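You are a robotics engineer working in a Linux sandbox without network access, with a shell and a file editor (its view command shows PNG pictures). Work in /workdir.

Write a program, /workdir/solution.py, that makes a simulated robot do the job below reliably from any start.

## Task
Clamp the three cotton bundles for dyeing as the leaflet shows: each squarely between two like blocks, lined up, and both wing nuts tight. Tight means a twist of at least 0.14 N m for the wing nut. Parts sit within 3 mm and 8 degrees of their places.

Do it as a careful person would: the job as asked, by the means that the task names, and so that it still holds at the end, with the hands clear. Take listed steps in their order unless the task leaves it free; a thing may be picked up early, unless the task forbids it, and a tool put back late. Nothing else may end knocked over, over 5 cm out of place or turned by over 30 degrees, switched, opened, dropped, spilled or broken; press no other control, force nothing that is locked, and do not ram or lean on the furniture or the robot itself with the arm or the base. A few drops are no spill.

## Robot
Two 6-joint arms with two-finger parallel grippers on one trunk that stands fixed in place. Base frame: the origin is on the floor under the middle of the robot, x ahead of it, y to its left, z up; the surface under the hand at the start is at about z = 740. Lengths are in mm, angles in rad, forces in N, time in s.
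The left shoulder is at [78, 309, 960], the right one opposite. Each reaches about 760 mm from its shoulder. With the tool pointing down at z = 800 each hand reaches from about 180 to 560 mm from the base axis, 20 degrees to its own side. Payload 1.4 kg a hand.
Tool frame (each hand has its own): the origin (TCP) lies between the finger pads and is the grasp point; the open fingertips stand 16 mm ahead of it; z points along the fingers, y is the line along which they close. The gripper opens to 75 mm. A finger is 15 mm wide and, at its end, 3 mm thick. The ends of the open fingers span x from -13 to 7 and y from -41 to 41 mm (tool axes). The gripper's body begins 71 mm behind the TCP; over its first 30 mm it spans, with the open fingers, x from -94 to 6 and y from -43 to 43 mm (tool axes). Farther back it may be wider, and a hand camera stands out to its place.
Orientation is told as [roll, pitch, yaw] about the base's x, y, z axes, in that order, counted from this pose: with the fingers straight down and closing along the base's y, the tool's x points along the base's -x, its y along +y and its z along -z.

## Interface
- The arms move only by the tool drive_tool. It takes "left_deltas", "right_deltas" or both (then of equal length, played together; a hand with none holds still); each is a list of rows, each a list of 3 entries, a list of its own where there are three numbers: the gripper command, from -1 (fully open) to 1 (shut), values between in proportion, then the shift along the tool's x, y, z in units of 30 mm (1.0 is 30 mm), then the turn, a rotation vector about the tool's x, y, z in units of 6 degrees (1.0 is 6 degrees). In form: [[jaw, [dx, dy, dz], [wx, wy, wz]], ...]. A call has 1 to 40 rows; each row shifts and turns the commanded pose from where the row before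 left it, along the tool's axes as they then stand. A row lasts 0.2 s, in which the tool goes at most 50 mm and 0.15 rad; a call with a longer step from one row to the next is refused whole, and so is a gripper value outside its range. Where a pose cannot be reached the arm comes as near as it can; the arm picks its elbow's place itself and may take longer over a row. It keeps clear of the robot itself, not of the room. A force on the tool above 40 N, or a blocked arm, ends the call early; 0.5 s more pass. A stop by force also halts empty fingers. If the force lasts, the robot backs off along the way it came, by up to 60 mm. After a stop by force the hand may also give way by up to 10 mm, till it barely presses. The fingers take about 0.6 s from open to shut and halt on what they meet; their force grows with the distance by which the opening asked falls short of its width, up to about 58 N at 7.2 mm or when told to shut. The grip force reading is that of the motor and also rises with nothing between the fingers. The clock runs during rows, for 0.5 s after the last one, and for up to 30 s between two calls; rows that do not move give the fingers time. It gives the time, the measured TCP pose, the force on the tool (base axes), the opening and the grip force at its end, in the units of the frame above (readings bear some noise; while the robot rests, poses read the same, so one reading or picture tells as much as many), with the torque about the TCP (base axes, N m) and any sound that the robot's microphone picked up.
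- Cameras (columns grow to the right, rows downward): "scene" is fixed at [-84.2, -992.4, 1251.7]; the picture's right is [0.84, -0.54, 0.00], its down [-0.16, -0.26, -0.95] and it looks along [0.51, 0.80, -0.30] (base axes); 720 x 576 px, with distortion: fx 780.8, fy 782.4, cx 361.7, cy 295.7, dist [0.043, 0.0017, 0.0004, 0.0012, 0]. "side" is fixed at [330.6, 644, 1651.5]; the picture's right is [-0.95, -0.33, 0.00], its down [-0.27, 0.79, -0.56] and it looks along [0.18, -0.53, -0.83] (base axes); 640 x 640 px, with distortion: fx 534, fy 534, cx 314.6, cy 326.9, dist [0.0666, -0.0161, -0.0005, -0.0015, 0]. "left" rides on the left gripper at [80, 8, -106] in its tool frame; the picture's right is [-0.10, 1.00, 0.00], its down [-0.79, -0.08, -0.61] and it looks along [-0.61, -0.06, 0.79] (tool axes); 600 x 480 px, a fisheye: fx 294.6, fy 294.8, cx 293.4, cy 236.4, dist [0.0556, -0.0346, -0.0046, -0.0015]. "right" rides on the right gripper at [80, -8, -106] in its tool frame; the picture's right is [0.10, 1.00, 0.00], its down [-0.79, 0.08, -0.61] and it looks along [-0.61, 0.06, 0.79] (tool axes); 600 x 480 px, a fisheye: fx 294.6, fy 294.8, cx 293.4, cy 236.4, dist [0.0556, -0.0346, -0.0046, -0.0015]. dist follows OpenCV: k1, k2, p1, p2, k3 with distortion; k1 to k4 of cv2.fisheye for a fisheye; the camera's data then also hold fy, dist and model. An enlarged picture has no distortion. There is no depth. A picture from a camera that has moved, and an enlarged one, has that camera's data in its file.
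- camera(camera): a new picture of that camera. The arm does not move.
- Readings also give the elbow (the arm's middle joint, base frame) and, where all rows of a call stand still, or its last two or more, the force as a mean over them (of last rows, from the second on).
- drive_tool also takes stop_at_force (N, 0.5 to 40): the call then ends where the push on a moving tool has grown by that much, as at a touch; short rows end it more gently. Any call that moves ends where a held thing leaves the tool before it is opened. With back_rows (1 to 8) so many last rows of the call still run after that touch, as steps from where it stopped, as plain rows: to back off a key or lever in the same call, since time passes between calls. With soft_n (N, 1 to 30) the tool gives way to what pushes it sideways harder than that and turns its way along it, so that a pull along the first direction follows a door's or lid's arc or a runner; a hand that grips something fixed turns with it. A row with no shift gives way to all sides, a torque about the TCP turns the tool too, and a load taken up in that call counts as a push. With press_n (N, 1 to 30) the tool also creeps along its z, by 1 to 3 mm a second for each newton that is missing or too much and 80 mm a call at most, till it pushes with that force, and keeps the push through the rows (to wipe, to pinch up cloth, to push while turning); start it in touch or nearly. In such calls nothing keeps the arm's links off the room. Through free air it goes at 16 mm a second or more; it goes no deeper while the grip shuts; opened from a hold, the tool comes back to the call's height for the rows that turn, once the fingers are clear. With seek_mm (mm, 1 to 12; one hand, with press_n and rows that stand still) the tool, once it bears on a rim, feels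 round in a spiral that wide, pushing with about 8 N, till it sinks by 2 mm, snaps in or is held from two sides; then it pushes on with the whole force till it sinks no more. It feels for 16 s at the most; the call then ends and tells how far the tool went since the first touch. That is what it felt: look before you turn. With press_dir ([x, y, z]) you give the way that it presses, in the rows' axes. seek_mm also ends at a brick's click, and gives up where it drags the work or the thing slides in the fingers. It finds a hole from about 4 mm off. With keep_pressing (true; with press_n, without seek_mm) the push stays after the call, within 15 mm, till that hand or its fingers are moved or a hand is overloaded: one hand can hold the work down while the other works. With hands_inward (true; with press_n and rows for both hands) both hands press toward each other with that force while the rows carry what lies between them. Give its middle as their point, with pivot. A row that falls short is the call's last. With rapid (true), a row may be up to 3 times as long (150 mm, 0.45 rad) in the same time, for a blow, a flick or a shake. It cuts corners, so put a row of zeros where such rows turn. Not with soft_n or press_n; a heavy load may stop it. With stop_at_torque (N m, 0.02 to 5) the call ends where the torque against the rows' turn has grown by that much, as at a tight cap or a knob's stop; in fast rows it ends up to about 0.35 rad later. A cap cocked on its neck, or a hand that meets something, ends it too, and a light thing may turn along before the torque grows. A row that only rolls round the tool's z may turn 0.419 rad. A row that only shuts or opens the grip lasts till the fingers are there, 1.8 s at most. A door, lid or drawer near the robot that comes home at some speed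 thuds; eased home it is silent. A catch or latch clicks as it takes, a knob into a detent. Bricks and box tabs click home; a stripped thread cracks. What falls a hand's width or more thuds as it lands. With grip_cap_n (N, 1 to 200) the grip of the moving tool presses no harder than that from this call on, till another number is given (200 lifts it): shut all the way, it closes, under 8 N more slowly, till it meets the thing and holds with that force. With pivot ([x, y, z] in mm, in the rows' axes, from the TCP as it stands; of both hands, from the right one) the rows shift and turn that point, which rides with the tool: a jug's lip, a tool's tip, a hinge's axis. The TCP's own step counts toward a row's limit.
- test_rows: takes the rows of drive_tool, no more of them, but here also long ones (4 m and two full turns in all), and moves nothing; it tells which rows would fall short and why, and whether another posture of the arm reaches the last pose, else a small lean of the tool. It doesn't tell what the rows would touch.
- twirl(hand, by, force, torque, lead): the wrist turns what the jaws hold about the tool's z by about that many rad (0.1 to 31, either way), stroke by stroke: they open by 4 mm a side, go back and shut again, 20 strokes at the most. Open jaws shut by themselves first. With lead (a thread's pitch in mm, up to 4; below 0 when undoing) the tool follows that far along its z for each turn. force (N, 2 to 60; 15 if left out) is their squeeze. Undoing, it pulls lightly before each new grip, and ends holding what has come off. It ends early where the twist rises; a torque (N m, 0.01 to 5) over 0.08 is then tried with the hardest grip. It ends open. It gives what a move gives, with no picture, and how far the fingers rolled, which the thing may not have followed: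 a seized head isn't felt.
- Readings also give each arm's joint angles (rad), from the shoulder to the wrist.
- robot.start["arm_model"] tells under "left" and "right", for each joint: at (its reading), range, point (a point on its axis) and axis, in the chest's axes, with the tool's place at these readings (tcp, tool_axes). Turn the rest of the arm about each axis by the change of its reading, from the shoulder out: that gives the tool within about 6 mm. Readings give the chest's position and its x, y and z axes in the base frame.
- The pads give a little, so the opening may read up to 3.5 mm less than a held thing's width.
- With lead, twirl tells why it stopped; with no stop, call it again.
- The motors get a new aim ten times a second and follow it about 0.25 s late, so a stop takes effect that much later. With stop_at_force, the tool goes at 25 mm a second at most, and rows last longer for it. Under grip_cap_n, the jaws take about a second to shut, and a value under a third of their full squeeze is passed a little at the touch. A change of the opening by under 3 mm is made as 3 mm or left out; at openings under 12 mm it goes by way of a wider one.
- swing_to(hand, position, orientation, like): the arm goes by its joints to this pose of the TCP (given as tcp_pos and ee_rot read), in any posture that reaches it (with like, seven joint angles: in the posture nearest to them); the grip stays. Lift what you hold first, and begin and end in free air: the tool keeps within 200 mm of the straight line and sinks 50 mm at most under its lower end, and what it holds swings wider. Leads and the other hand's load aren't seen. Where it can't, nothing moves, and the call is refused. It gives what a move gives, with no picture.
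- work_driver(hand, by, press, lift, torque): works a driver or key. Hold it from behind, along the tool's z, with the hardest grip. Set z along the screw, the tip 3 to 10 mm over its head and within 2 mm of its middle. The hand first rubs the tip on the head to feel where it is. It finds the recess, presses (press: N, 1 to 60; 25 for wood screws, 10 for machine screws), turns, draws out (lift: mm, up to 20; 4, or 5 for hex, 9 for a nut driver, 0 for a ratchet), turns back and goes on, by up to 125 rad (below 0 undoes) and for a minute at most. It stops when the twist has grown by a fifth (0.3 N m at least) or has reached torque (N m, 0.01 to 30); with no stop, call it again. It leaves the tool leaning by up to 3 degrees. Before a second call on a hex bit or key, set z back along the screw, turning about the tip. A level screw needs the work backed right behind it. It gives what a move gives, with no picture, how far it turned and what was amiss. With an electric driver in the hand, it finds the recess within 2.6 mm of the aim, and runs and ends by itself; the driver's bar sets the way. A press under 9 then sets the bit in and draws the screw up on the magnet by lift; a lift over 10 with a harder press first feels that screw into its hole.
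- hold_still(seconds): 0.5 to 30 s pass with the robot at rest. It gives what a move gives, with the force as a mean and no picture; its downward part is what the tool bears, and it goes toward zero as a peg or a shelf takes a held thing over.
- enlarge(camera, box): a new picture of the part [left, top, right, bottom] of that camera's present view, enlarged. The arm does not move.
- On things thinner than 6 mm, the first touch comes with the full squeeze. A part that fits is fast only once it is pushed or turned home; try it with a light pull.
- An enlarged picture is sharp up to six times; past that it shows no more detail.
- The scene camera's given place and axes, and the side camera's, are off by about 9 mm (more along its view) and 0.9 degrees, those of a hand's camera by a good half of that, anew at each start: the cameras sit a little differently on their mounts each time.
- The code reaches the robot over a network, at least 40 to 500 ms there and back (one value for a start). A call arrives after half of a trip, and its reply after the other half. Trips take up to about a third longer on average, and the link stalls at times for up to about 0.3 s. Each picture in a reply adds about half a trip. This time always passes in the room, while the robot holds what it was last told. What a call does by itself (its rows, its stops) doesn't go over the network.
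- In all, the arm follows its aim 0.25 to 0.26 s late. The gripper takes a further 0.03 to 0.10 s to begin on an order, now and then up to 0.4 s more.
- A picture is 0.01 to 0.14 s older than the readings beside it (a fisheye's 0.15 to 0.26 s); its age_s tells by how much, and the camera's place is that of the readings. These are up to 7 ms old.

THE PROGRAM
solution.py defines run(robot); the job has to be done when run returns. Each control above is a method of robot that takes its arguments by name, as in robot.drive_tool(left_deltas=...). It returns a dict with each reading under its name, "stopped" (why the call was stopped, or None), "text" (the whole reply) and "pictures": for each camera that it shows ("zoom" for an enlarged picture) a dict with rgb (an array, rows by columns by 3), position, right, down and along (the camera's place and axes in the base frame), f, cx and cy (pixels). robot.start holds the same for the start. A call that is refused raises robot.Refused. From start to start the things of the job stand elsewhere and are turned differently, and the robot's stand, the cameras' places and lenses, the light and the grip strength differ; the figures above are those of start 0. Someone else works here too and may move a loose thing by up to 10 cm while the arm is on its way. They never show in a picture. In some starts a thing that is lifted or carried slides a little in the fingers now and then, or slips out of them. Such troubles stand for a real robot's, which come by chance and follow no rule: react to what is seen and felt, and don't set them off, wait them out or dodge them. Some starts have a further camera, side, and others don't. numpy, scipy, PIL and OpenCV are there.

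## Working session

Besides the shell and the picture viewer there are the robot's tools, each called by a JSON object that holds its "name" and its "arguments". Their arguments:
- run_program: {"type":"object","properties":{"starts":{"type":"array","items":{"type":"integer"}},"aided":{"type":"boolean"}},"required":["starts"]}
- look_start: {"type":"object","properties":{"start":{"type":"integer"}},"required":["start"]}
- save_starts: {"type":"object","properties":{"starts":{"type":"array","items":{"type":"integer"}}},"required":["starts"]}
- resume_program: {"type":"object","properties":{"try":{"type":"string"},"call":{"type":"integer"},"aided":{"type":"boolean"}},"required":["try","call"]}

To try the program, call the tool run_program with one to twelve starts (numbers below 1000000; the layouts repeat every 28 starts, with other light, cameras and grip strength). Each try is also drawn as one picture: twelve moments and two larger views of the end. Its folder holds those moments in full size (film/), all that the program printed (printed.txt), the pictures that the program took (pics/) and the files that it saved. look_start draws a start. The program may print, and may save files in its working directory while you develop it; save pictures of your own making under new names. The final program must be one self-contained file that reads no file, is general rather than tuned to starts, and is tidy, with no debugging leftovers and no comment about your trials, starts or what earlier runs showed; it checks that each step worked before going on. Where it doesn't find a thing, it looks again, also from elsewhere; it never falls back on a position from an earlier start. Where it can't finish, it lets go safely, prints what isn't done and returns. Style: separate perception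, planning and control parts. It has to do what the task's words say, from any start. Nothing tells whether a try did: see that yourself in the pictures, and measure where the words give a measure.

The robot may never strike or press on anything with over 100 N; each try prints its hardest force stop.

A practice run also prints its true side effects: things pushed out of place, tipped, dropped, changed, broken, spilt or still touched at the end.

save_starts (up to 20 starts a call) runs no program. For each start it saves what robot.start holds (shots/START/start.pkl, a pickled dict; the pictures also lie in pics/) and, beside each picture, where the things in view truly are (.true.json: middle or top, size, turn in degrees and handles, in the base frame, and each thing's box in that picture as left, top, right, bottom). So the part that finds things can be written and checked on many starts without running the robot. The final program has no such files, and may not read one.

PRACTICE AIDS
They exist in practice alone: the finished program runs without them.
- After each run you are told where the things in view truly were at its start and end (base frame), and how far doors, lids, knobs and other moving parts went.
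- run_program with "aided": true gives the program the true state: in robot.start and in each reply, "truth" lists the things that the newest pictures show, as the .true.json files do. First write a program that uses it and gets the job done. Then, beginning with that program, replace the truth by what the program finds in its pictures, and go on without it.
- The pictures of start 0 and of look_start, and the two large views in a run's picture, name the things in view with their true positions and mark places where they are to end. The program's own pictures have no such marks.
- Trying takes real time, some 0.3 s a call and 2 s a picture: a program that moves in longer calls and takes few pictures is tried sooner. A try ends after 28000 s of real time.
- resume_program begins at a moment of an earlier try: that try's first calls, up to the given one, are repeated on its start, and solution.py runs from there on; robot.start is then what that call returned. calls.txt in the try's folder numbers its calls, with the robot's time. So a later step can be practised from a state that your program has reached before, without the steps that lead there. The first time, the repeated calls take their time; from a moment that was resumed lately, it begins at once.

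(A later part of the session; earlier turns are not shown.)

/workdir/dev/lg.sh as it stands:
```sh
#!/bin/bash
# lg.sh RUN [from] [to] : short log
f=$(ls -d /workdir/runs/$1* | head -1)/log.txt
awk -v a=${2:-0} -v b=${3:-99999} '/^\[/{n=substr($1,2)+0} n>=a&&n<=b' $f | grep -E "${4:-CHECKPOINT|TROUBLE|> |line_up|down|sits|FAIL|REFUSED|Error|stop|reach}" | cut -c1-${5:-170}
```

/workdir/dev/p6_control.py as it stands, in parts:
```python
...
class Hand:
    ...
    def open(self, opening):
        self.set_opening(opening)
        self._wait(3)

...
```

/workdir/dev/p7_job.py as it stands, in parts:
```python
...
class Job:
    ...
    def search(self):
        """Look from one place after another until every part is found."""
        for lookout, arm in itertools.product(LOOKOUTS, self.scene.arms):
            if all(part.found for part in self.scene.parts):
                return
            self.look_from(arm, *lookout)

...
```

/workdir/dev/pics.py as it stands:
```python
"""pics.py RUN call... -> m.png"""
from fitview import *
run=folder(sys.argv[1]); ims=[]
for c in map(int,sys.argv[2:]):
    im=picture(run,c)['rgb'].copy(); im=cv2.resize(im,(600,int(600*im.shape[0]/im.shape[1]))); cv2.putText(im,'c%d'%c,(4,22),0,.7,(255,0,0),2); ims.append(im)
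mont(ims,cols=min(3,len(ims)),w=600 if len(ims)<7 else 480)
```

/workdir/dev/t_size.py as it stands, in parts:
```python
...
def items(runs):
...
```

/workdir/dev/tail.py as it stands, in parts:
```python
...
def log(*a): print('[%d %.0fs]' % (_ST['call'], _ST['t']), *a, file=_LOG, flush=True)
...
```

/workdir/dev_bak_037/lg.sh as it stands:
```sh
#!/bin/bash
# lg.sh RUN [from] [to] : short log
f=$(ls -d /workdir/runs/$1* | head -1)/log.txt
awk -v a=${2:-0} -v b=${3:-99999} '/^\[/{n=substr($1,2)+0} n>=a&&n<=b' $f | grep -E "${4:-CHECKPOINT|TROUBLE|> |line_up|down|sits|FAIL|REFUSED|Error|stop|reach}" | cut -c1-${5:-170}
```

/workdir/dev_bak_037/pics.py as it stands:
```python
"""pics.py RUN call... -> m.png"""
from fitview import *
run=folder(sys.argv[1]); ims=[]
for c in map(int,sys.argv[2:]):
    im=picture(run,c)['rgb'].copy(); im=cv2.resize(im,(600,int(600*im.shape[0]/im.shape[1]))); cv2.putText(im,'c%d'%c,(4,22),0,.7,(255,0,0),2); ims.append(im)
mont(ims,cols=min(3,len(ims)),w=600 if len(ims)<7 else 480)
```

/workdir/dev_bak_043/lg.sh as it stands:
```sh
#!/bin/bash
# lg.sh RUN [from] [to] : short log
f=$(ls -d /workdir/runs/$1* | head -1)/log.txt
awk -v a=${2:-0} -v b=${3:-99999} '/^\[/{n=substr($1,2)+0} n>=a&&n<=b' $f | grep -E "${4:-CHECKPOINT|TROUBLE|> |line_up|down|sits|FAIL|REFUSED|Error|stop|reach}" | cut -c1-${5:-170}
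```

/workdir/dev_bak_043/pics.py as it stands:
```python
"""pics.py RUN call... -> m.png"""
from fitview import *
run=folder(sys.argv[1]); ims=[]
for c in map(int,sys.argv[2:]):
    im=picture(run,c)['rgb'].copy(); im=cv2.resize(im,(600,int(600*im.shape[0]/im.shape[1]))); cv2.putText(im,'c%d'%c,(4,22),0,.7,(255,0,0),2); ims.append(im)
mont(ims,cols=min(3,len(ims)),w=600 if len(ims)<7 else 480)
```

{"name": "run_program", "arguments": {"starts": [46,40,36,31,48,52,53,55], "aided": true}}

```text
start 46: the program ran to its end; ended at 1604 s after 824 calls; force stops 0; side effects: none; picture: runs/045_start46/film.png
truly, at the start (base frame, mm): dye clamp base middle [512.0, 139.0, 784.0], turned -71.0 degrees; round resist block middle [419.0, 327.0, 748.0], turned -88.0 degrees; round resist block middle [493.0, 372.0, 748.0], turned -147.0 degrees; folded cotton bundle middle [577.0, -90.0, 750.0], turned -164.0 degrees; square resist block middle [418.0, 420.0, 748.0], turned -54.0 degrees; square resist block middle [525.0, 453.0, 748.0], turned -18.0 degrees; folded cotton bundle middle [572.0, -182.0, 750.0], turned 84.0 degrees; triangle resist block middle [473.0, 573.0, 748.0], turned -51.0 degrees; triangle resist block middle [563.0, 373.0, 748.0], turned -76.0 degrees; folded cotton bundle middle [508.0, -279.0, 750.0], turned -99.0 degrees; clamp bar middle [638.0, 291.0, 746.0], turned 87.0 degrees; wing nut middle [484.0, -88.0, 750.0], turned -130.0 degrees; wing nut middle [432.0, -200.0, 750.0], turned -77.0 degrees
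truly, at the end (base frame, mm): dye clamp base middle [434.0, 132.0, 784.0], turned -107.0 degrees; round resist block middle [455.0, 205.0, 796.0], turned 150.0 degrees; round resist block middle [455.0, 205.0, 760.0], turned 113.0 degrees; folded cotton bundle middle [433.0, 133.0, 778.0], turned -17.0 degrees; square resist block middle [433.0, 132.0, 760.0], turned -107.0 degrees; square resist block middle [432.0, 133.0, 796.0], turned -16.0 degrees; folded cotton bundle middle [412.0, 58.0, 778.0], turned 163.0 degrees; triangle resist block middle [403.0, 57.0, 760.0], turned 133.0 degrees; triangle resist block middle [413.0, 59.0, 796.0], turned -107.0 degrees; folded cotton bundle middle [456.0, 206.0, 778.0], turned 162.0 degrees; clamp bar middle [434.0, 133.0, 810.0], turned 73.0 degrees; wing nut middle [395.0, 8.0, 826.0], turned -44.0 degrees; wing nut middle [472.0, 257.0, 826.0], turned -40.0 degrees; centre medallion middle [505.0, -715.0, 744.0], turned -90.0 degrees
The three bundles are clamped and both wing nuts are tight.
ro(0 -1|-0) sq(0 -1|0) tr(-1 -1|-0) bu(-1 -1|-1) bu(-1 -1|0) bu(1 1|0) ro(0 -1|0) sq(-0 -2|1) tr(-0 -1|0) ba(-1 -0|0) nu(-1 -0|826) nu(-0 -1|826)
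calls 824 sim 1604.2 cpu 229 missing []

start 40: the program ran to its end; ended at 1289 s after 652 calls; force stops 0; side effects: none; picture: runs/045_start40/film.png
truly, at the start (base frame, mm): dye clamp base middle [563.0, 129.0, 784.0], turned 87.0 degrees; round resist block middle [259.0, 314.0, 748.0], turned -4.0 degrees; round resist block middle [340.0, 320.0, 748.0], turned -132.0 degrees; folded cotton bundle middle [549.0, -119.0, 750.0], turned 25.0 degrees; square resist block middle [402.0, 387.0, 748.0], turned -92.0 degrees; square resist block middle [499.0, 467.0, 748.0], turned -94.0 degrees; folded cotton bundle middle [406.0, -173.0, 750.0], turned -115.0 degrees; triangle resist block middle [343.0, 473.0, 748.0], turned -63.0 degrees; triangle resist block middle [480.0, 328.0, 748.0], turned -100.0 degrees; folded cotton bundle middle [308.0, -356.0, 750.0], turned 87.0 degrees; clamp bar middle [321.0, 126.0, 746.0], turned 100.0 degrees; wing nut middle [393.0, -96.0, 750.0], turned -96.0 degrees; wing nut middle [278.0, -186.0, 750.0], turned -69.0 degrees
truly, at the end (base frame, mm): dye clamp base middle [462.0, 186.0, 784.0], turned 65.0 degrees; round resist block middle [429.0, 117.0, 796.0], turned -99.0 degrees; round resist block middle [430.0, 116.0, 760.0], turned -89.0 degrees; folded cotton bundle middle [430.0, 116.0, 778.0], turned 65.0 degrees; square resist block middle [461.0, 185.0, 760.0], turned -115.0 degrees; square resist block middle [461.0, 185.0, 796.0], turned -116.0 degrees; folded cotton bundle middle [492.0, 255.0, 778.0], turned -25.0 degrees; triangle resist block middle [500.0, 257.0, 796.0], turned -55.0 degrees; triangle resist block middle [502.0, 256.0, 760.0], turned -55.0 degrees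; folded cotton bundle middle [461.0, 186.0, 778.0], turned -115.0 degrees; clamp bar middle [461.0, 186.0, 810.0], turned -115.0 degrees; wing nut middle [407.0, 68.0, 826.0], turned -46.0 degrees; wing nut middle [517.0, 303.0, 826.0], turned -99.0 degrees; centre medallion middle [355.0, -765.0, 744.0], turned -90.0 degrees
The three bundles are clamped and both wing nuts are tight.
ro(-1 -1|0) sq(-1 0|0) tr(-1 0|-0) bu(-1 -1|0) bu(-0 1|0) bu(-1 2|0) ro(-0 1|-0) sq(-1 0|-1) tr(-1 3|-0) ba(-0 1|0) nu(-0 -0|826) nu(-1 -0|826)
calls 652 sim 1289.3 cpu 159 missing []

start 36: the program ran to its end; ended at 1329 s after 721 calls; force stops 0; side effects: none; picture: runs/045_start36/film.png
truly, at the start (base frame, mm): dye clamp base middle [391.0, 47.0, 784.0], turned -71.0 degrees; round resist block middle [382.0, 247.0, 748.0], turned 77.0 degrees; round resist block middle [548.0, 430.0, 748.0], turned -90.0 degrees; folded cotton bundle middle [451.0, -162.0, 750.0], turned -161.0 degrees; square resist block middle [408.0, 369.0, 748.0], turned 100.0 degrees; square resist block middle [432.0, 499.0, 748.0], turned -68.0 degrees; folded cotton bundle middle [532.0, -241.0, 750.0], turned -103.0 degrees; triangle resist block middle [335.0, 387.0, 748.0], turned 84.0 degrees; triangle resist block middle [501.0, 247.0, 748.0], turned -49.0 degrees; folded cotton bundle middle [446.0, -374.0, 750.0], turned -69.0 degrees; clamp bar middle [586.0, -14.0, 746.0], turned 85.0 degrees; wing nut middle [340.0, -193.0, 750.0], turned -141.0 degrees; wing nut middle [436.0, -296.0, 750.0], turned -6.0 degrees
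truly, at the end (base frame, mm): dye clamp base middle [338.0, 43.0, 784.0], turned -88.0 degrees; round resist block middle [334.0, 117.0, 796.0], turned 7.0 degrees; round resist block middle [335.0, 118.0, 760.0], turned -163.0 degrees; folded cotton bundle middle [335.0, 118.0, 778.0], turned -88.0 degrees; square resist block middle [336.0, 42.0, 796.0], turned 92.0 degrees; square resist block middle [337.0, 42.0, 760.0], turned -88.0 degrees; folded cotton bundle middle [337.0, 41.0, 778.0], turned 3.0 degrees; triangle resist block middle [334.0, -27.0, 796.0], turned 32.0 degrees; triangle resist block middle [342.0, -33.0, 760.0], turned -88.0 degrees; folded cotton bundle middle [341.0, -32.0, 778.0], turned 3.0 degrees; clamp bar middle [337.0, 43.0, 810.0], turned 92.0 degrees; wing nut middle [333.0, 173.0, 826.0], turned -102.0 degrees; wing nut middle [342.0, -87.0, 826.0], turned -46.0 degrees; centre medallion middle [405.0, -765.0, 744.0], turned -90.0 degrees
The three bundles are clamped and both wing nuts are tight.
ro(1 -0|-0) sq(1 -1|0) tr(0 -1|0) bu(1 -0|0) bu(2 -1|1) bu(-1 0|1) ro(2 -1|-0) sq(1 -2|0) tr(-1 1|0) ba(-0 -1|0) nu(-0 -0|826) nu(0 -1|826)
calls 721 sim 1328.6 cpu 197 missing []

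start 31: the program ran to its end; ended at 1475 s after 784 calls; force stops 0; side effects: none; picture: runs/045_start31/film.png
truly, at the start (base frame, mm): dye clamp base middle [483.0, 265.0, 784.0], turned 120.0 degrees; round resist block middle [430.0, 481.0, 748.0], turned -86.0 degrees; round resist block middle [520.0, 542.0, 748.0], turned -115.0 degrees; folded cotton bundle middle [557.0, 15.0, 750.0], turned -104.0 degrees; square resist block middle [456.0, 571.0, 748.0], turned -98.0 degrees; square resist block middle [526.0, 675.0, 748.0], turned -146.0 degrees; folded cotton bundle middle [591.0, -83.0, 750.0], turned 104.0 degrees; triangle resist block middle [387.0, 614.0, 748.0], turned -104.0 degrees; triangle resist block middle [508.0, 474.0, 748.0], turned -66.0 degrees; folded cotton bundle middle [548.0, -223.0, 750.0], turned -66.0 degrees; clamp bar middle [688.0, 353.0, 746.0], turned -107.0 degrees; wing nut middle [519.0, -59.0, 750.0], turned 75.0 degrees; wing nut middle [470.0, 38.0, 750.0], turned 20.0 degrees
truly, at the end (base frame, mm): dye clamp base middle [447.0, 293.0, 784.0], turned 118.0 degrees; round resist block middle [482.0, 225.0, 760.0], turned -166.0 degrees; round resist block middle [482.0, 225.0, 796.0], turned -153.0 degrees; folded cotton bundle middle [482.0, 226.0, 778.0], turned -152.0 degrees; square resist block middle [447.0, 292.0, 760.0], turned -62.0 degrees; square resist block middle [446.0, 291.0, 796.0], turned -152.0 degrees; folded cotton bundle middle [410.0, 360.0, 778.0], turned 27.0 degrees; triangle resist block middle [408.0, 359.0, 760.0], turned 118.0 degrees; triangle resist block middle [419.0, 357.0, 796.0], turned -123.0 degrees; folded cotton bundle middle [447.0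, 292.0, 778.0], turned -62.0 degrees; clamp bar middle [446.0, 292.0, 810.0], turned 118.0 degrees; wing nut middle [386.0, 407.0, 826.0], turned 118.0 degrees; wing nut middle [508.0, 178.0, 826.0], turned 157.0 degrees; centre medallion middle [455.0, -615.0, 744.0], turned -90.0 degrees; red fabric petal middle [401.0, -715.0, 746.0], turned -88.0 degrees; blue fabric petal middle [506.0, -716.0, 746.0], turned -79.0 degrees
The three bundles are clamped and both wing nuts are tight.
ro(-0 1|-0) sq(-1 0|0) tr(1 1|0) bu(0 1|0) bu(-1 0|0) bu(1 1|-1) ro(-0 1|-0) sq(-1 2|0) tr(-1 2|-1) ba(-0 1|0) nu(-0 0|826) nu(-1 0|826)
calls 784 sim 1475.1 cpu 208 missing []

start 48: the program ran to its end; ended at 1285 s after 645 calls; force stops 0; side effects: none; picture: runs/045_start48/film.png
truly, at the start (base frame, mm): dye clamp base middle [416.0, 49.0, 784.0], turned -60.0 degrees; round resist block middle [355.0, 260.0, 748.0], turned -62.0 degrees; round resist block middle [559.0, 358.0, 748.0], turned -84.0 degrees; folded cotton bundle middle [441.0, -152.0, 750.0], turned -115.0 degrees; square resist block middle [425.0, 399.0, 748.0], turned -54.0 degrees; square resist block middle [579.0, 472.0, 748.0], turned -87.0 degrees; folded cotton bundle middle [525.0, -172.0, 750.0], turned -66.0 degrees; triangle resist block middle [335.0, 482.0, 748.0], turned -21.0 degrees; triangle resist block middle [558.0, 256.0, 748.0], turned -71.0 degrees; folded cotton bundle middle [515.0, -341.0, 750.0], turned -101.0 degrees; clamp bar middle [611.0, 56.0, 746.0], turned -76.0 degrees; wing nut middle [348.0, -160.0, 750.0], turned -108.0 degrees; wing nut middle [371.0, -295.0, 750.0], turned -61.0 degrees
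truly, at the end (base frame, mm): dye clamp base middle [328.0, 44.0, 784.0], turned -98.0 degrees; round resist block middle [339.0, 120.0, 796.0], turned -65.0 degrees; round resist block middle [339.0, 120.0, 760.0], turned -162.0 degrees; folded cotton bundle middle [318.0, -31.0, 778.0], turned -98.0 degrees; square resist block middle [328.0, 44.0, 796.0], turned -98.0 degrees; square resist block middle [328.0, 44.0, 760.0], turned -98.0 degrees; folded cotton bundle middle [328.0, 44.0, 778.0], turned -7.0 degrees; triangle resist block middle [320.0, -30.0, 796.0], turned -98.0 degrees; triangle resist block middle [310.0, -35.0, 760.0], turned 142.0 degrees; folded cotton bundle middle [339.0, 120.0, 778.0], turned -8.0 degrees; clamp bar middle [329.0, 44.0, 810.0], turned -98.0 degrees; wing nut middle [310.0, -84.0, 826.0], turned -26.0 degrees; wing nut middle [346.0, 173.0, 826.0], turned -105.0 degrees; centre medallion middle [405.0, -765.0, 744.0], turned -90.0 degrees
The three bundles are clamped and both wing nuts are tight.
ro(-1 0|-0) sq(0 0|0) tr(-1 0|-0) bu(-1 0|0) bu(0 0|1) bu(-0 1|0) ro(-1 0|-0) sq(0 0|0) tr(-2 0|0) ba(-0 1|0) nu(-0 -0|826) nu(-1 -0|826)
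calls 645 sim 1284.5 cpu 164 missing []

start 52: the program ran to its end; ended at 1498 s after 687 calls; force stops 0; side effects: none; picture: runs/045_start52/film.png
truly, at the start (base frame, mm): dye clamp base middle [460.0, 92.0, 784.0], turned -14.0 degrees; round resist block middle [425.0, 319.0, 748.0], turned -108.0 degrees; round resist block middle [644.0, 371.0, 748.0], turned -138.0 degrees; folded cotton bundle middle [563.0, -86.0, 750.0], turned -122.0 degrees; square resist block middle [413.0, 397.0, 748.0], turned 52.0 degrees; square resist block middle [582.0, 453.0, 748.0], turned -98.0 degrees; folded cotton bundle middle [651.0, -180.0, 750.0], turned -71.0 degrees; triangle resist block middle [401.0, 470.0, 748.0], turned -59.0 degrees; triangle resist block middle [575.0, 360.0, 748.0], turned -116.0 degrees; folded cotton bundle middle [520.0, -260.0, 750.0], turned -125.0 degrees; clamp bar middle [673.0, 94.0, 746.0], turned -84.0 degrees; wing nut middle [493.0, -136.0, 750.0], turned -92.0 degrees; wing nut middle [376.0, -140.0, 750.0], turned -18.0 degrees
truly, at the end (base frame, mm): dye clamp base middle [423.0, 228.0, 784.0], turned -73.0 degrees; round resist block middle [401.0, 301.0, 760.0], turned 152.0 degrees; round resist block middle [399.0, 301.0, 796.0], turned -140.0 degrees; folded cotton bundle middle [424.0, 228.0, 778.0], turned -163.0 degrees; square resist block middle [423.0, 229.0, 760.0], turned 107.0 degrees; square resist block middle [423.0, 228.0, 796.0], turned -73.0 degrees; folded cotton bundle middle [445.0, 155.0, 778.0], turned -162.0 degrees; triangle resist block middle [439.0, 149.0, 796.0], turned 167.0 degrees; triangle resist block middle [439.0, 149.0, 760.0], turned 167.0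 degrees; folded cotton bundle middle [400.0, 301.0, 778.0], turned -163.0 degrees; clamp bar middle [422.0, 229.0, 810.0], turned -73.0 degrees; wing nut middle [462.0, 104.0, 826.0], turned -42.0 degrees; wing nut middle [384.0, 353.0, 826.0], turned 107.0 degrees; centre medallion middle [455.0, -715.0, 744.0], turned -90.0 degrees; red fabric petal middle [401.0, -815.0, 746.0], turned -88.0 degrees
The three bundles are clamped and both wing nuts are tight.
ro(-0 0|-0) sq(-1 0|0) tr(-1 -1|-0) bu(-1 -1|-0) bu(0 1|-0) bu(0 -0|1) ro(-1 -2|0) sq(-0 0|0) tr(-1 -1|-0) ba(-1 -1|0) nu(-1 -1|826) nu(-0 1|826)
calls 687 sim 1497.7 cpu 169 missing []

start 53: the program ran to its end; ended at 1787 s after 928 calls; force stops 0; side effects: none; picture: runs/045_start53/film.png
truly, at the start (base frame, mm): dye clamp base middle [517.0, 87.0, 784.0], turned -79.0 degrees; round resist block middle [412.0, 212.0, 748.0], turned -105.0 degrees; round resist block middle [446.0, 316.0, 748.0], turned -87.0 degrees; folded cotton bundle middle [614.0, -128.0, 750.0], turned -133.0 degrees; square resist block middle [502.0, 389.0, 748.0], turned -83.0 degrees; square resist block middle [683.0, 500.0, 748.0], turned -127.0 degrees; folded cotton bundle middle [569.0, -223.0, 750.0], turned -75.0 degrees; triangle resist block middle [506.0, 469.0, 748.0], turned -66.0 degrees; triangle resist block middle [536.0, 313.0, 748.0], turned -67.0 degrees; folded cotton bundle middle [677.0, -254.0, 750.0], turned -52.0 degrees; clamp bar middle [650.0, 165.0, 746.0], turned -90.0 degrees; wing nut middle [436.0, -149.0, 750.0], turned -103.0 degrees; wing nut middle [393.0, -262.0, 750.0], turned -52.0 degrees
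truly, at the end (base frame, mm): dye clamp base middle [432.0, 140.0, 784.0], turned -93.0 degrees; round resist block middle [435.0, 216.0, 796.0], turned -80.0 degrees; round resist block middle [436.0, 216.0, 760.0], turned -171.0 degrees; folded cotton bundle middle [433.0, 140.0, 778.0], turned -3.0 degrees; square resist block middle [432.0, 140.0, 760.0], turned -93.0 degrees; square resist block middle [431.0, 141.0, 796.0], turned 178.0 degrees; folded cotton bundle middle [435.0, 217.0, 778.0], turned -4.0 degrees; triangle resist block middle [430.0, 64.0, 760.0], turned -93.0 degrees; triangle resist block middle [430.0, 64.0, 796.0], turned -93.0 degrees; folded cotton bundle middle [428.0, 65.0, 778.0], turned -93.0 degrees; clamp bar middle [432.0, 141.0, 810.0], turned -93.0 degrees; wing nut middle [425.0, 10.0, 826.0], turned -36.0 degrees; wing nut middle [440.0, 270.0, 826.0], turned -80.0 degrees; centre medallion middle [505.0, -765.0, 744.0], turned -90.0 degrees
The three bundles are clamped and both wing nuts are tight.
ro(-0 0|0) sq(-0 0|0) tr(0 -0|0) bu(-1 -1|-1) bu(-0 1|0) bu(-1 -0|0) ro(-0 -1|0) sq(-1 -1|1) tr(0 -0|0) ba(-1 -0|0) nu(-0 1|826) nu(0 -0|826)
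calls 928 sim 1787.2 cpu 268 missing []

start 55: the program ran to its end; ended at 1425 s after 394 calls; force stops 0; side effects: none; picture: runs/045_start55/film.png
truly, at the start (base frame, mm): dye clamp base middle [517.0, 119.0, 784.0], turned 80.0 degrees; round resist block middle [357.0, 270.0, 748.0], turned 110.0 degrees; round resist block middle [533.0, 382.0, 748.0], turned 160.0 degrees; folded cotton bundle middle [392.0, -19.0, 750.0], turned -106.0 degrees; square resist block middle [394.0, 379.0, 748.0], turned -71.0 degrees; square resist block middle [496.0, 519.0, 748.0], turned -134.0 degrees; folded cotton bundle middle [556.0, -98.0, 750.0], turned -160.0 degrees; triangle resist block middle [384.0, 503.0, 748.0], turned -36.0 degrees; triangle resist block middle [460.0, 361.0, 748.0], turned -86.0 degrees; folded cotton bundle middle [525.0, -279.0, 750.0], turned -86.0 degrees; clamp bar middle [638.0, -119.0, 746.0], turned -90.0 degrees; wing nut middle [465.0, -94.0, 750.0], turned -130.0 degrees; wing nut middle [330.0, -207.0, 750.0], turned -65.0 degrees
truly, at the end (base frame, mm): dye clamp base middle [517.0, 119.0, 784.0], turned 80.0 degrees; round resist block middle [357.0, 270.0, 748.0], turned 110.0 degrees; round resist block middle [533.0, 382.0, 748.0], turned 160.0 degrees; folded cotton bundle middle [392.0, -19.0, 750.0], turned -106.0 degrees; square resist block middle [394.0, 379.0, 748.0], turned -71.0 degrees; square resist block middle [496.0, 519.0, 748.0], turned -134.0 degrees; folded cotton bundle middle [556.0, -98.0, 750.0], turned -160.0 degrees; triangle resist block middle [384.0, 503.0, 748.0], turned -36.0 degrees; triangle resist block middle [460.0, 361.0, 748.0], turned -86.0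 degrees; folded cotton bundle middle [525.0, -279.0, 750.0], turned -86.0 degrees; clamp bar middle [638.0, -119.0, 746.0], turned -90.0 degrees; wing nut middle [465.0, -94.0, 750.0], turned -130.0 degrees; wing nut middle [330.0, -207.0, 750.0], turned -65.0 degrees; centre medallion middle [405.0, -765.0, 744.0], turned -90.0 degrees
Stopped: the base is not found.
Not done: the lower round block is not in place; the lower square block is not in place; the lower triangle block is not in place; the bundle on the round block is not in place; the bundle on the square block is not in place; the bundle on the triangle block is not in place; the upper round block is not in place; the upper square block is not in place; the upper triangle block is not in place; the bar is not in place; the wing nut by the round blocks is not in place; the wing nut by the triangle blocks is not in place; the wing nut by the round blocks is not tight; the wing nut by the triangle blocks is not tight.

calls 394 sim 1424.2 cpu 401 missing ['base']
```

```bash
cd /workdir/dev; export OMP_NUM_THREADS=1 OPENBLAS_NUM_THREADS=1; ./lg.sh 045_start55 0 45 'base|calib|errors' 150 | head -30; ./lg.sh 045_start55 0 9999 'errors' 200; python pics.py 045_start55 $(awk '$1>=1 && $1<=25 && $NF=="camera"{print $1}' ../runs/045_start55/calls.txt | head -6); ./lg.sh 045_start40 0 9999 'VERDICT|sits upper|TROUBLE' 200
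```

```text
[1 0s] calibrate True 0.86 (-2.3 2.8 -1.4|0.0 -0.1 -0.1)
[2 0s]   adopt #14 base 10 FAIL sup 0.74 shown 0.57 d 561 (5.2 3.8 -2.6|-3.8 0.3 -0.9) 
[3 0s] calibrate True 0.87 (2.4 1.3 8.3|0.1 -0.4 -0.6)
[13 36s]   adopt #47 base 10 FAIL sup 0.20 shown 0.91 d 438 (-10.4 23.0 9.9|-1.5 -2.9 2.1) 
[19 57s]   adopt #58 base 10 FAIL sup 0.35 shown 0.98 d 493 (-10.7 4.7 -19.5|-4.5 1.7 4.1) 
[24 75s]   adopt #69 base 10 FAIL sup 0.43 shown 0.67 d 371 (5.1 1.8 26.1|2.4 -1.0 2.2) 
[33 109s]   adopt #85 base 10 FAIL sup 0.20 shown 0.93 d 443 (-15.0 15.4 4.9|-1.0 -3.6 3.1) 
[35 116s]   adopt #89 base 10 FAIL sup 0.37 shown 0.98 d 493 (-17.1 4.0 -20.1|-5.5 2.2 4.5) 
[37 124s]   adopt #94 base 10 FAIL sup 0.32 shown 0.69 d 510 (0.9 -13.0 27.5|11.9 0.4 -0.3) 
[43 148s]   adopt #108 base 10 FAIL sup 0.19 shown 0.81 d 529 (11.2 10.3 -0.1|-0.4 -0.7 -0.0) 
[393 1424s] left errors [ 0.5 -0.6  0.4  1.4 -0.9 -0.   0.8 -0.1  0.8  0.  -0.2  0. ] [-14.7  10.5  -0.5]
[393 1424s] right errors [ 0.6 -1.6 -0.   1.9 -0.7  2.1  0.8  0.5  1.4  0.  -0.   0. ] [-11.6  11.3  -6.9]
[214 399s]   sits upper round block (-0.5 0.3 -0.0|-0.0 0.1 0.4)
[239 434s]   sits upper square block (-0.0 0.8 0.0|0.0 0.2 -1.3)
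[270 475s]   sits upper triangle block (0.6 -0.1 0.0|-0.1 0.0 -0.5)
[277 489s] VERDICT ro(0 -1|-0) sq(-0 0|0) tr(-1 -1|-0) bu(0 -1|0) bu(1 0|0) bu(0 0|0) ro(1 -0|-0) sq(-1 -0|-1) tr(-0 2|-0)
[325 572s] VERDICT ro(0 -1|-0) sq(-0 0|0) tr(-1 -1|-0) bu(0 -1|0) bu(1 0|0) bu(0 0|0) ro(1 -0|-0) sq(-1 -0|-1) tr(-0 2|-0) ba(0 -1|0)
[368 650s] VERDICT ro(-0 -0|-0) sq(-1 1|0) tr(-1 -1|-0) bu(-1 -1|0) bu(-0 0|0) bu(-1 1|0) ro(0 1|-0) sq(-1 -0|-1) tr(-1 1|-0) ba(-0 0|0) nu(-1 -0|832)
[383 676s] VERDICT ro(-0 -0|-0) sq(0 0|0) tr(-1 -1|-0) bu(0 -1|0) bu(1 0|0) bu(0 0|0) ro(1 -0|-0) sq(0 0|-1) tr(0 1|-0) ba(1 -1|0) nu(1 -1|832) nu(1 0|832)
[510 971s] VERDICT ro(-0 -1|-0) sq(-0 1|0) tr(-0 0|0) bu(-0 -1|0) bu(1 0|0) bu(0 1|0) ro(0 0|-0) sq(-0 1|-1) tr(-1 1|0) ba(0 0|0) nu(0 -0|826) nu(-0 0|832)
[652 1289s] VERDICT ro(-1 -1|0) sq(-1 0|0) tr(-1 0|-0) bu(-1 -1|0) bu(-0 1|0) bu(-1 2|0) ro(-0 1|-0) sq(-1 0|-1) tr(-1 3|-0) ba(-0 1|0) nu(-0 -0|826) nu(-1 -0|826)
```

View /workdir/m.png

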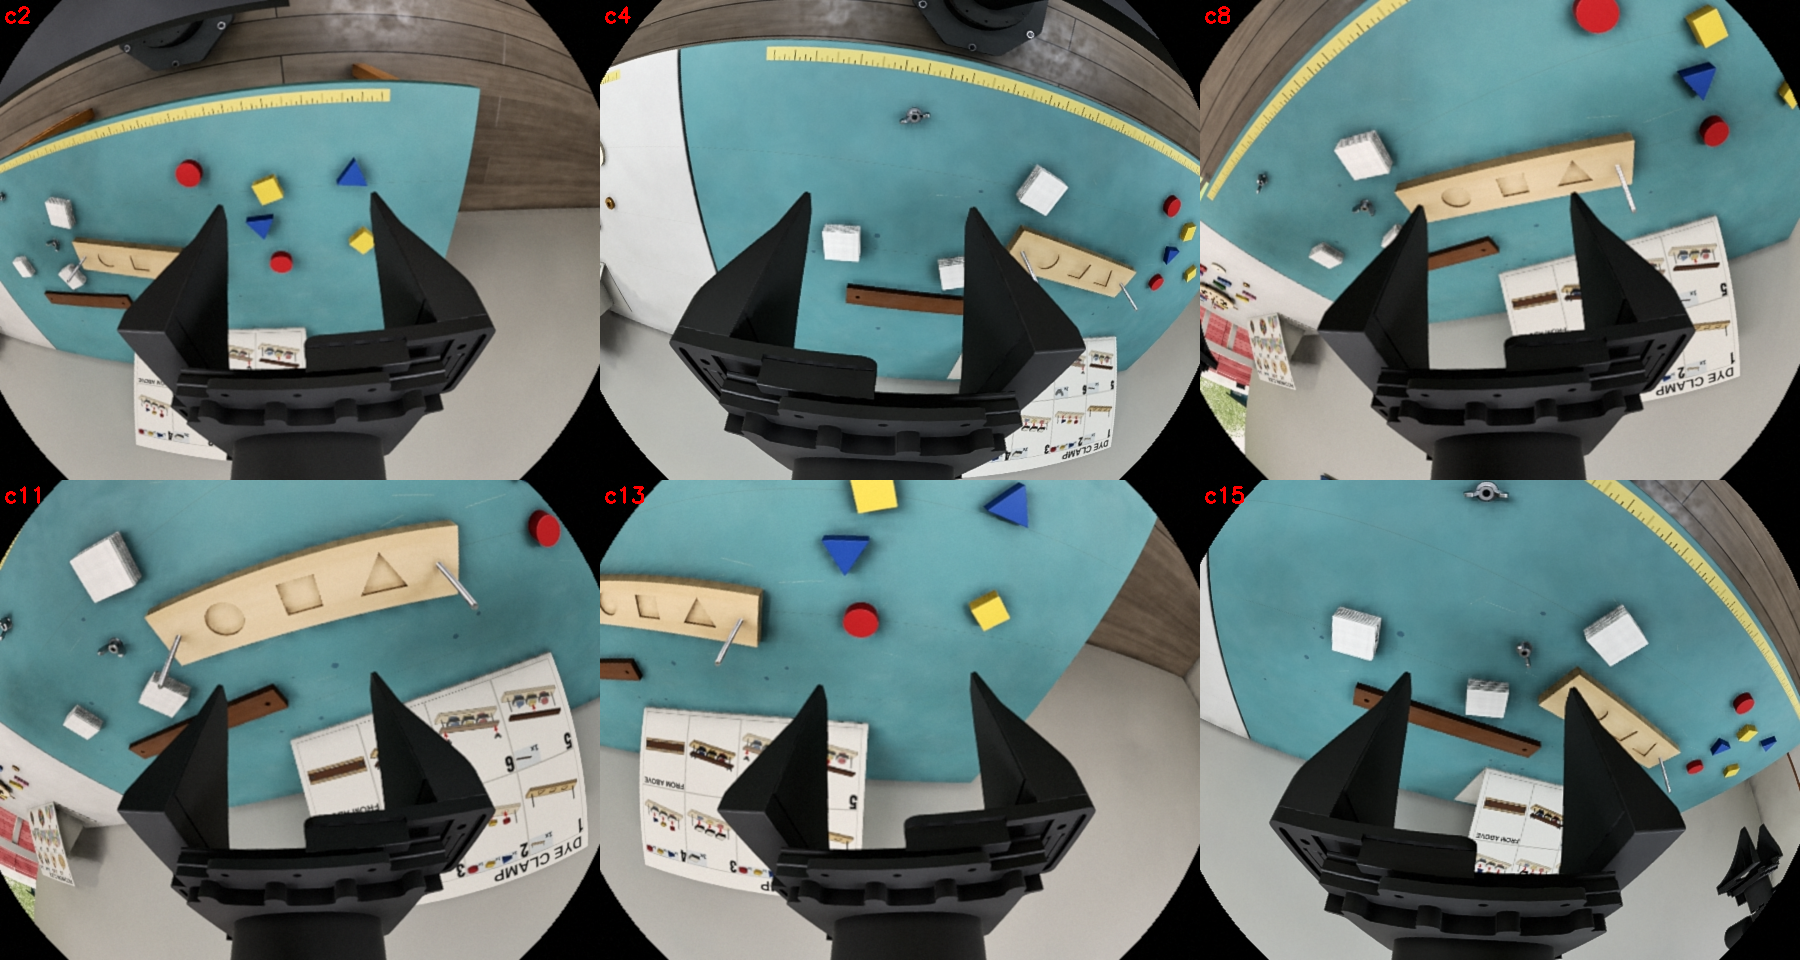

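```bash
cd /workdir/dev; export OMP_NUM_THREADS=1 OPENBLAS_NUM_THREADS=1; ./lg.sh 045_start55 0 20 'adopt|bar' 150 | head -40; ./lg.sh 045_start55 392 9999 '\] [0-9]+ ' 200; python fitview.py 045_start55 $(./lg.sh 045_start55 0 20 'adopt.*bar' | grep -o '#[0-9]*' | tr -d '#' | head -3) full
```

```text
[2 0s]   adopt #7 round 0 OK sup 0.95 shown 1.00 d 437 (-2.7 0.2 -1.4|-1.8 2.4 0.3) err [-13.6  11.2  -0. ] 0.3
[2 0s]   adopt #8 round 3 OK sup 0.94 shown 1.00 d 496 (12.1 -0.4 -1.1|-1.5 0.7 1.0) err [-18.7   4.9  -0. ] 0.4
[2 0s]   adopt #9 square 1 OK sup 0.89 shown 1.00 d 420 (0.2 -0.6 3.0|-2.7 -1.5 -1.0) err [-17.2   8.2   0. ] -2.2
[2 0s]   adopt #10 square 4 FAIL sup 0.91 shown 0.70 d 476 (-1.1 5.8 3.3|2.1 -1.7 -2.0) 
[2 0s]   adopt #11 triangle 2 OK sup 0.94 shown 1.00 d 412 (-0.6 -1.8 8.7|-0.5 -3.4 -1.3) err [-15.4   0.5   0. ] -0.6
[2 0s]   adopt #12 triangle 5 OK sup 0.93 shown 1.00 d 454 (-0.3 6.1 -3.7|-1.2 1.0 -20.1) err [-23.3  -0.3  -0. ] -0.5
[2 0s]   adopt #14 base 10 FAIL sup 0.74 shown 0.57 d 561 (5.2 3.8 -2.6|-3.8 0.3 -0.9) 
[4 0s]   adopt #22 bundle 6 OK sup 0.98 shown 1.00 d 430 (-3.2 1.2 4.4|-1.6 1.5 -1.4) err [8.9 9.8 0. ] -3.6
[4 0s]   adopt #23 bundle 7 OK sup 0.97 shown 1.00 d 441 (-6.1 5.5 -4.3|1.6 1.3 0.2) err [-2.1 -0.7  0. ] -2.2
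[4 0s]   adopt #24 bundle 8 FAIL sup 0.98 shown 0.55 d 485 (-1.8 8.4 -1.0|1.2 0.1 3.3) 
[4 0s]   adopt #25 bar 9 FAIL sup 0.97 shown 0.62 d 527 (-0.1 3.7 5.3|-3.3 -0.5 2.6) 
[5 0s]   adopt #26 nut 11 OK sup 0.81 shown 1.00 d 357 (0.3 -4.7 -3.9|-0.5 -1.1 10.9) err [ 4.2  4.2 -0. ] -2.6
[8 20s]   adopt #35 bar 9 OK sup 0.63 shown 0.98 d 367 (-4.5 -8.2 -2.3|1.9 -0.4 1.3) err [-139.4  242.8   -0. ] -8.9
[9 20s]   adopt #36 nut 12 OK sup 0.79 shown 1.00 d 456 (-10.3 0.2 0.7|-0.4 -0.4 96.8) err [-0.9  2.9  0. ] 0.7
[11 30s]   measure #37 bar 9 OK sup 0.61 shown 1.00 d 278 (-0.6 1.3 4.3|1.4 -0.1 -0.3) err [-138.5  242.3    0. ] -9.3
[13 36s]   measure #43 bar 9 OK sup 0.61 shown 0.68 d 405 (-1.0 3.9 2.4|2.0 0.8 -0.9) err [-139.9  242.8    0.2] -9.6
[13 36s]   adopt #45 square 4 OK sup 0.94 shown 1.00 d 341 (1.4 0.6 1.5|0.0 -0.8 0.3) err [-2.9 -0.5  0. ] -0.1
[13 36s]   adopt #47 base 10 FAIL sup 0.20 shown 0.91 d 438 (-10.4 23.0 9.9|-1.5 -2.9 2.1) 
[15 45s]   adopt #50 bundle 8 OK sup 0.95 shown 1.00 d 397 (-2.7 -0.5 2.8|0.4 1.7 0.7) err [1.6 5.4 0. ] 1.0
[17 50s]   measure #52 bar 9 FAIL sup 0.49 shown 1.00 d 388 (-1.8 0.5 6.6|-2.2 -1.0 0.5) 
[19 57s]   adopt #58 base 10 FAIL sup 0.35 shown 0.98 d 493 (-10.7 4.7 -19.5|-4.5 1.7 4.1) 
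[393 1424s] 0 round (334.7 279.4 739.8 yaw 173.3 tilt 0.2)
[393 1424s] 1 square (372.2 388.0 740.1 yaw 18.4 tilt 0.3)
[393 1424s] 2 triangle (358.0 506.8 740.0 yaw 84.4 tilt 0.5)
[393 1424s] 3 round (510.1 391.2 739.7 yaw 39.3 tilt 0.5)
[393 1424s] 4 square (473.4 526.8 740.0 yaw 46.4 tilt 0.4)
[393 1424s] 5 triangle (431.4 369.5 739.8 yaw 34.0 tilt 0.7)
[393 1424s] 6 bundle (370.1 -10.1 739.9 yaw 73.5 tilt 1.0)
[393 1424s] 7 bundle (503.0 -269.0 739.6 yaw 4.2 tilt 0.2)
[393 1424s] 8 bundle (532.9 -88.6 740.2 yaw 20.6 tilt 1.3)
[393 1424s] 9 bar (478.0 131.1 741.4 yaw 80.4 tilt 2.5)
[393 1424s] 10 base MISSING
[393 1424s] 11 nut (309.0 -200.1 740.0 yaw 114.6 tilt 0.0)
[393 1424s] 12 nut (443.8 -85.4 740.0 yaw 50.5 tilt 0.1)
```

View /workdir/m.png

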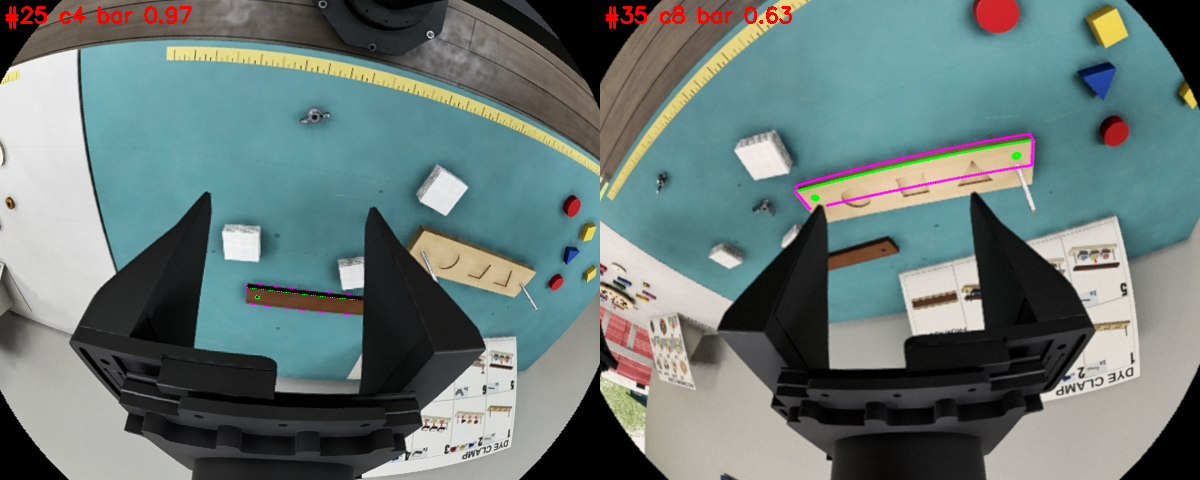

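```bash
cd /workdir/runs; python3 - <<'E'
import glob,re,collections,numpy as np
D=collections.defaultdict(list)
for f in sorted(glob.glob('03[7-9]_*/log.txt')+glob.glob('04*/log.txt')):
    for l in open(f):
        m=re.search(r'adopt #\d+ (\w+) \d+ (OK|FAIL) sup ([\d.]+) shown ([\d.]+) d (\d+).*?(err \[(.*?)\])?[^\[]*$',l)
        if m and m[2]=='OK':
            e=np.hypot(*[float(x) for x in m[7].split()[:2]]) if m[7] else -1
            D[m[1]].append((float(m[3]),round(e),f[:11]))
for k,v in D.items():
    v.sort(); print(k,len(v),v[:9])
E
```

```text
round 62 [(0.81, 12, '039_start38'), (0.83, 21, '037_start0/'), (0.83, 21, '038_start0/'), (0.87, 38, '043_start46'), (0.88, 3, '045_start46'), (0.89, 17, '039_start51'), (0.89, 28, '043_start40'), (0.89, 28, '045_start40'), (0.9, 13, '043_start46')]
square 66 [(0.82, 56, '037_start22'), (0.83, 9, '039_start38'), (0.84, 3, '045_start36'), (0.84, 19, '038_start0/'), (0.84, 21, '037_start0/'), (0.85, 23, '043_start46'), (0.85, 23, '045_start46'), (0.85, 41, '038_start0/'), (0.85, 44, '037_start0/')]
triangle 62 [(0.86, 16, '037_start1/'), (0.86, 16, '038_start1/'), (0.86, 17, '045_start53'), (0.87, 19, '045_start48'), (0.87, 20, '043_start46'), (0.87, 53, '037_start22'), (0.88, 34, '043_start40'), (0.89, 11, '039_start30'), (0.89, 17, '037_start0/')]
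base 28 [(0.61, 14, '038_start0/'), (0.61, 23, '037_start0/'), (0.72, 1, '039_start51'), (0.72, 3, '039_start30'), (0.72, 4, '037_start1/'), (0.72, 13, '038_start1/'), (0.74, 8, '043_start43'), (0.74, 13, '043_start47'), (0.76, 4, '039_start38')]
bundle 88 [(0.84, 3, '045_start36'), (0.87, 3, '039_start36'), (0.88, 2, '039_start30'), (0.88, 17, '043_start42'), (0.91, 4, '045_start52'), (0.91, 7, '043_start43'), (0.91, 8, '037_start22'), (0.92, 4, '037_start0/'), (0.93, 0, '045_start52')]
nut 58 [(0.61, 8, '038_start0/'), (0.61, 11, '037_start0/'), (0.66, 1, '039_start36'), (0.68, 2, '045_start36'), (0.73, 8, '045_start55'), (0.73, 52, '037_start22'), (0.74, 17, '045_start55'), (0.75, 3, '045_start53'), (0.75, 7, '043_start46')]
bar 34 [(0.61, 265, '045_start55'), (0.62, 284, '045_start55'), (0.63, 280, '045_start55'), (0.69, 28, '038_start1/'), (0.93, 3, '045_start53'), (0.94, 8, '043_start43'), (0.94, 9, '039_start36'), (0.94, 11, '037_start0/'), (0.94, 15, '045_start40')]
```

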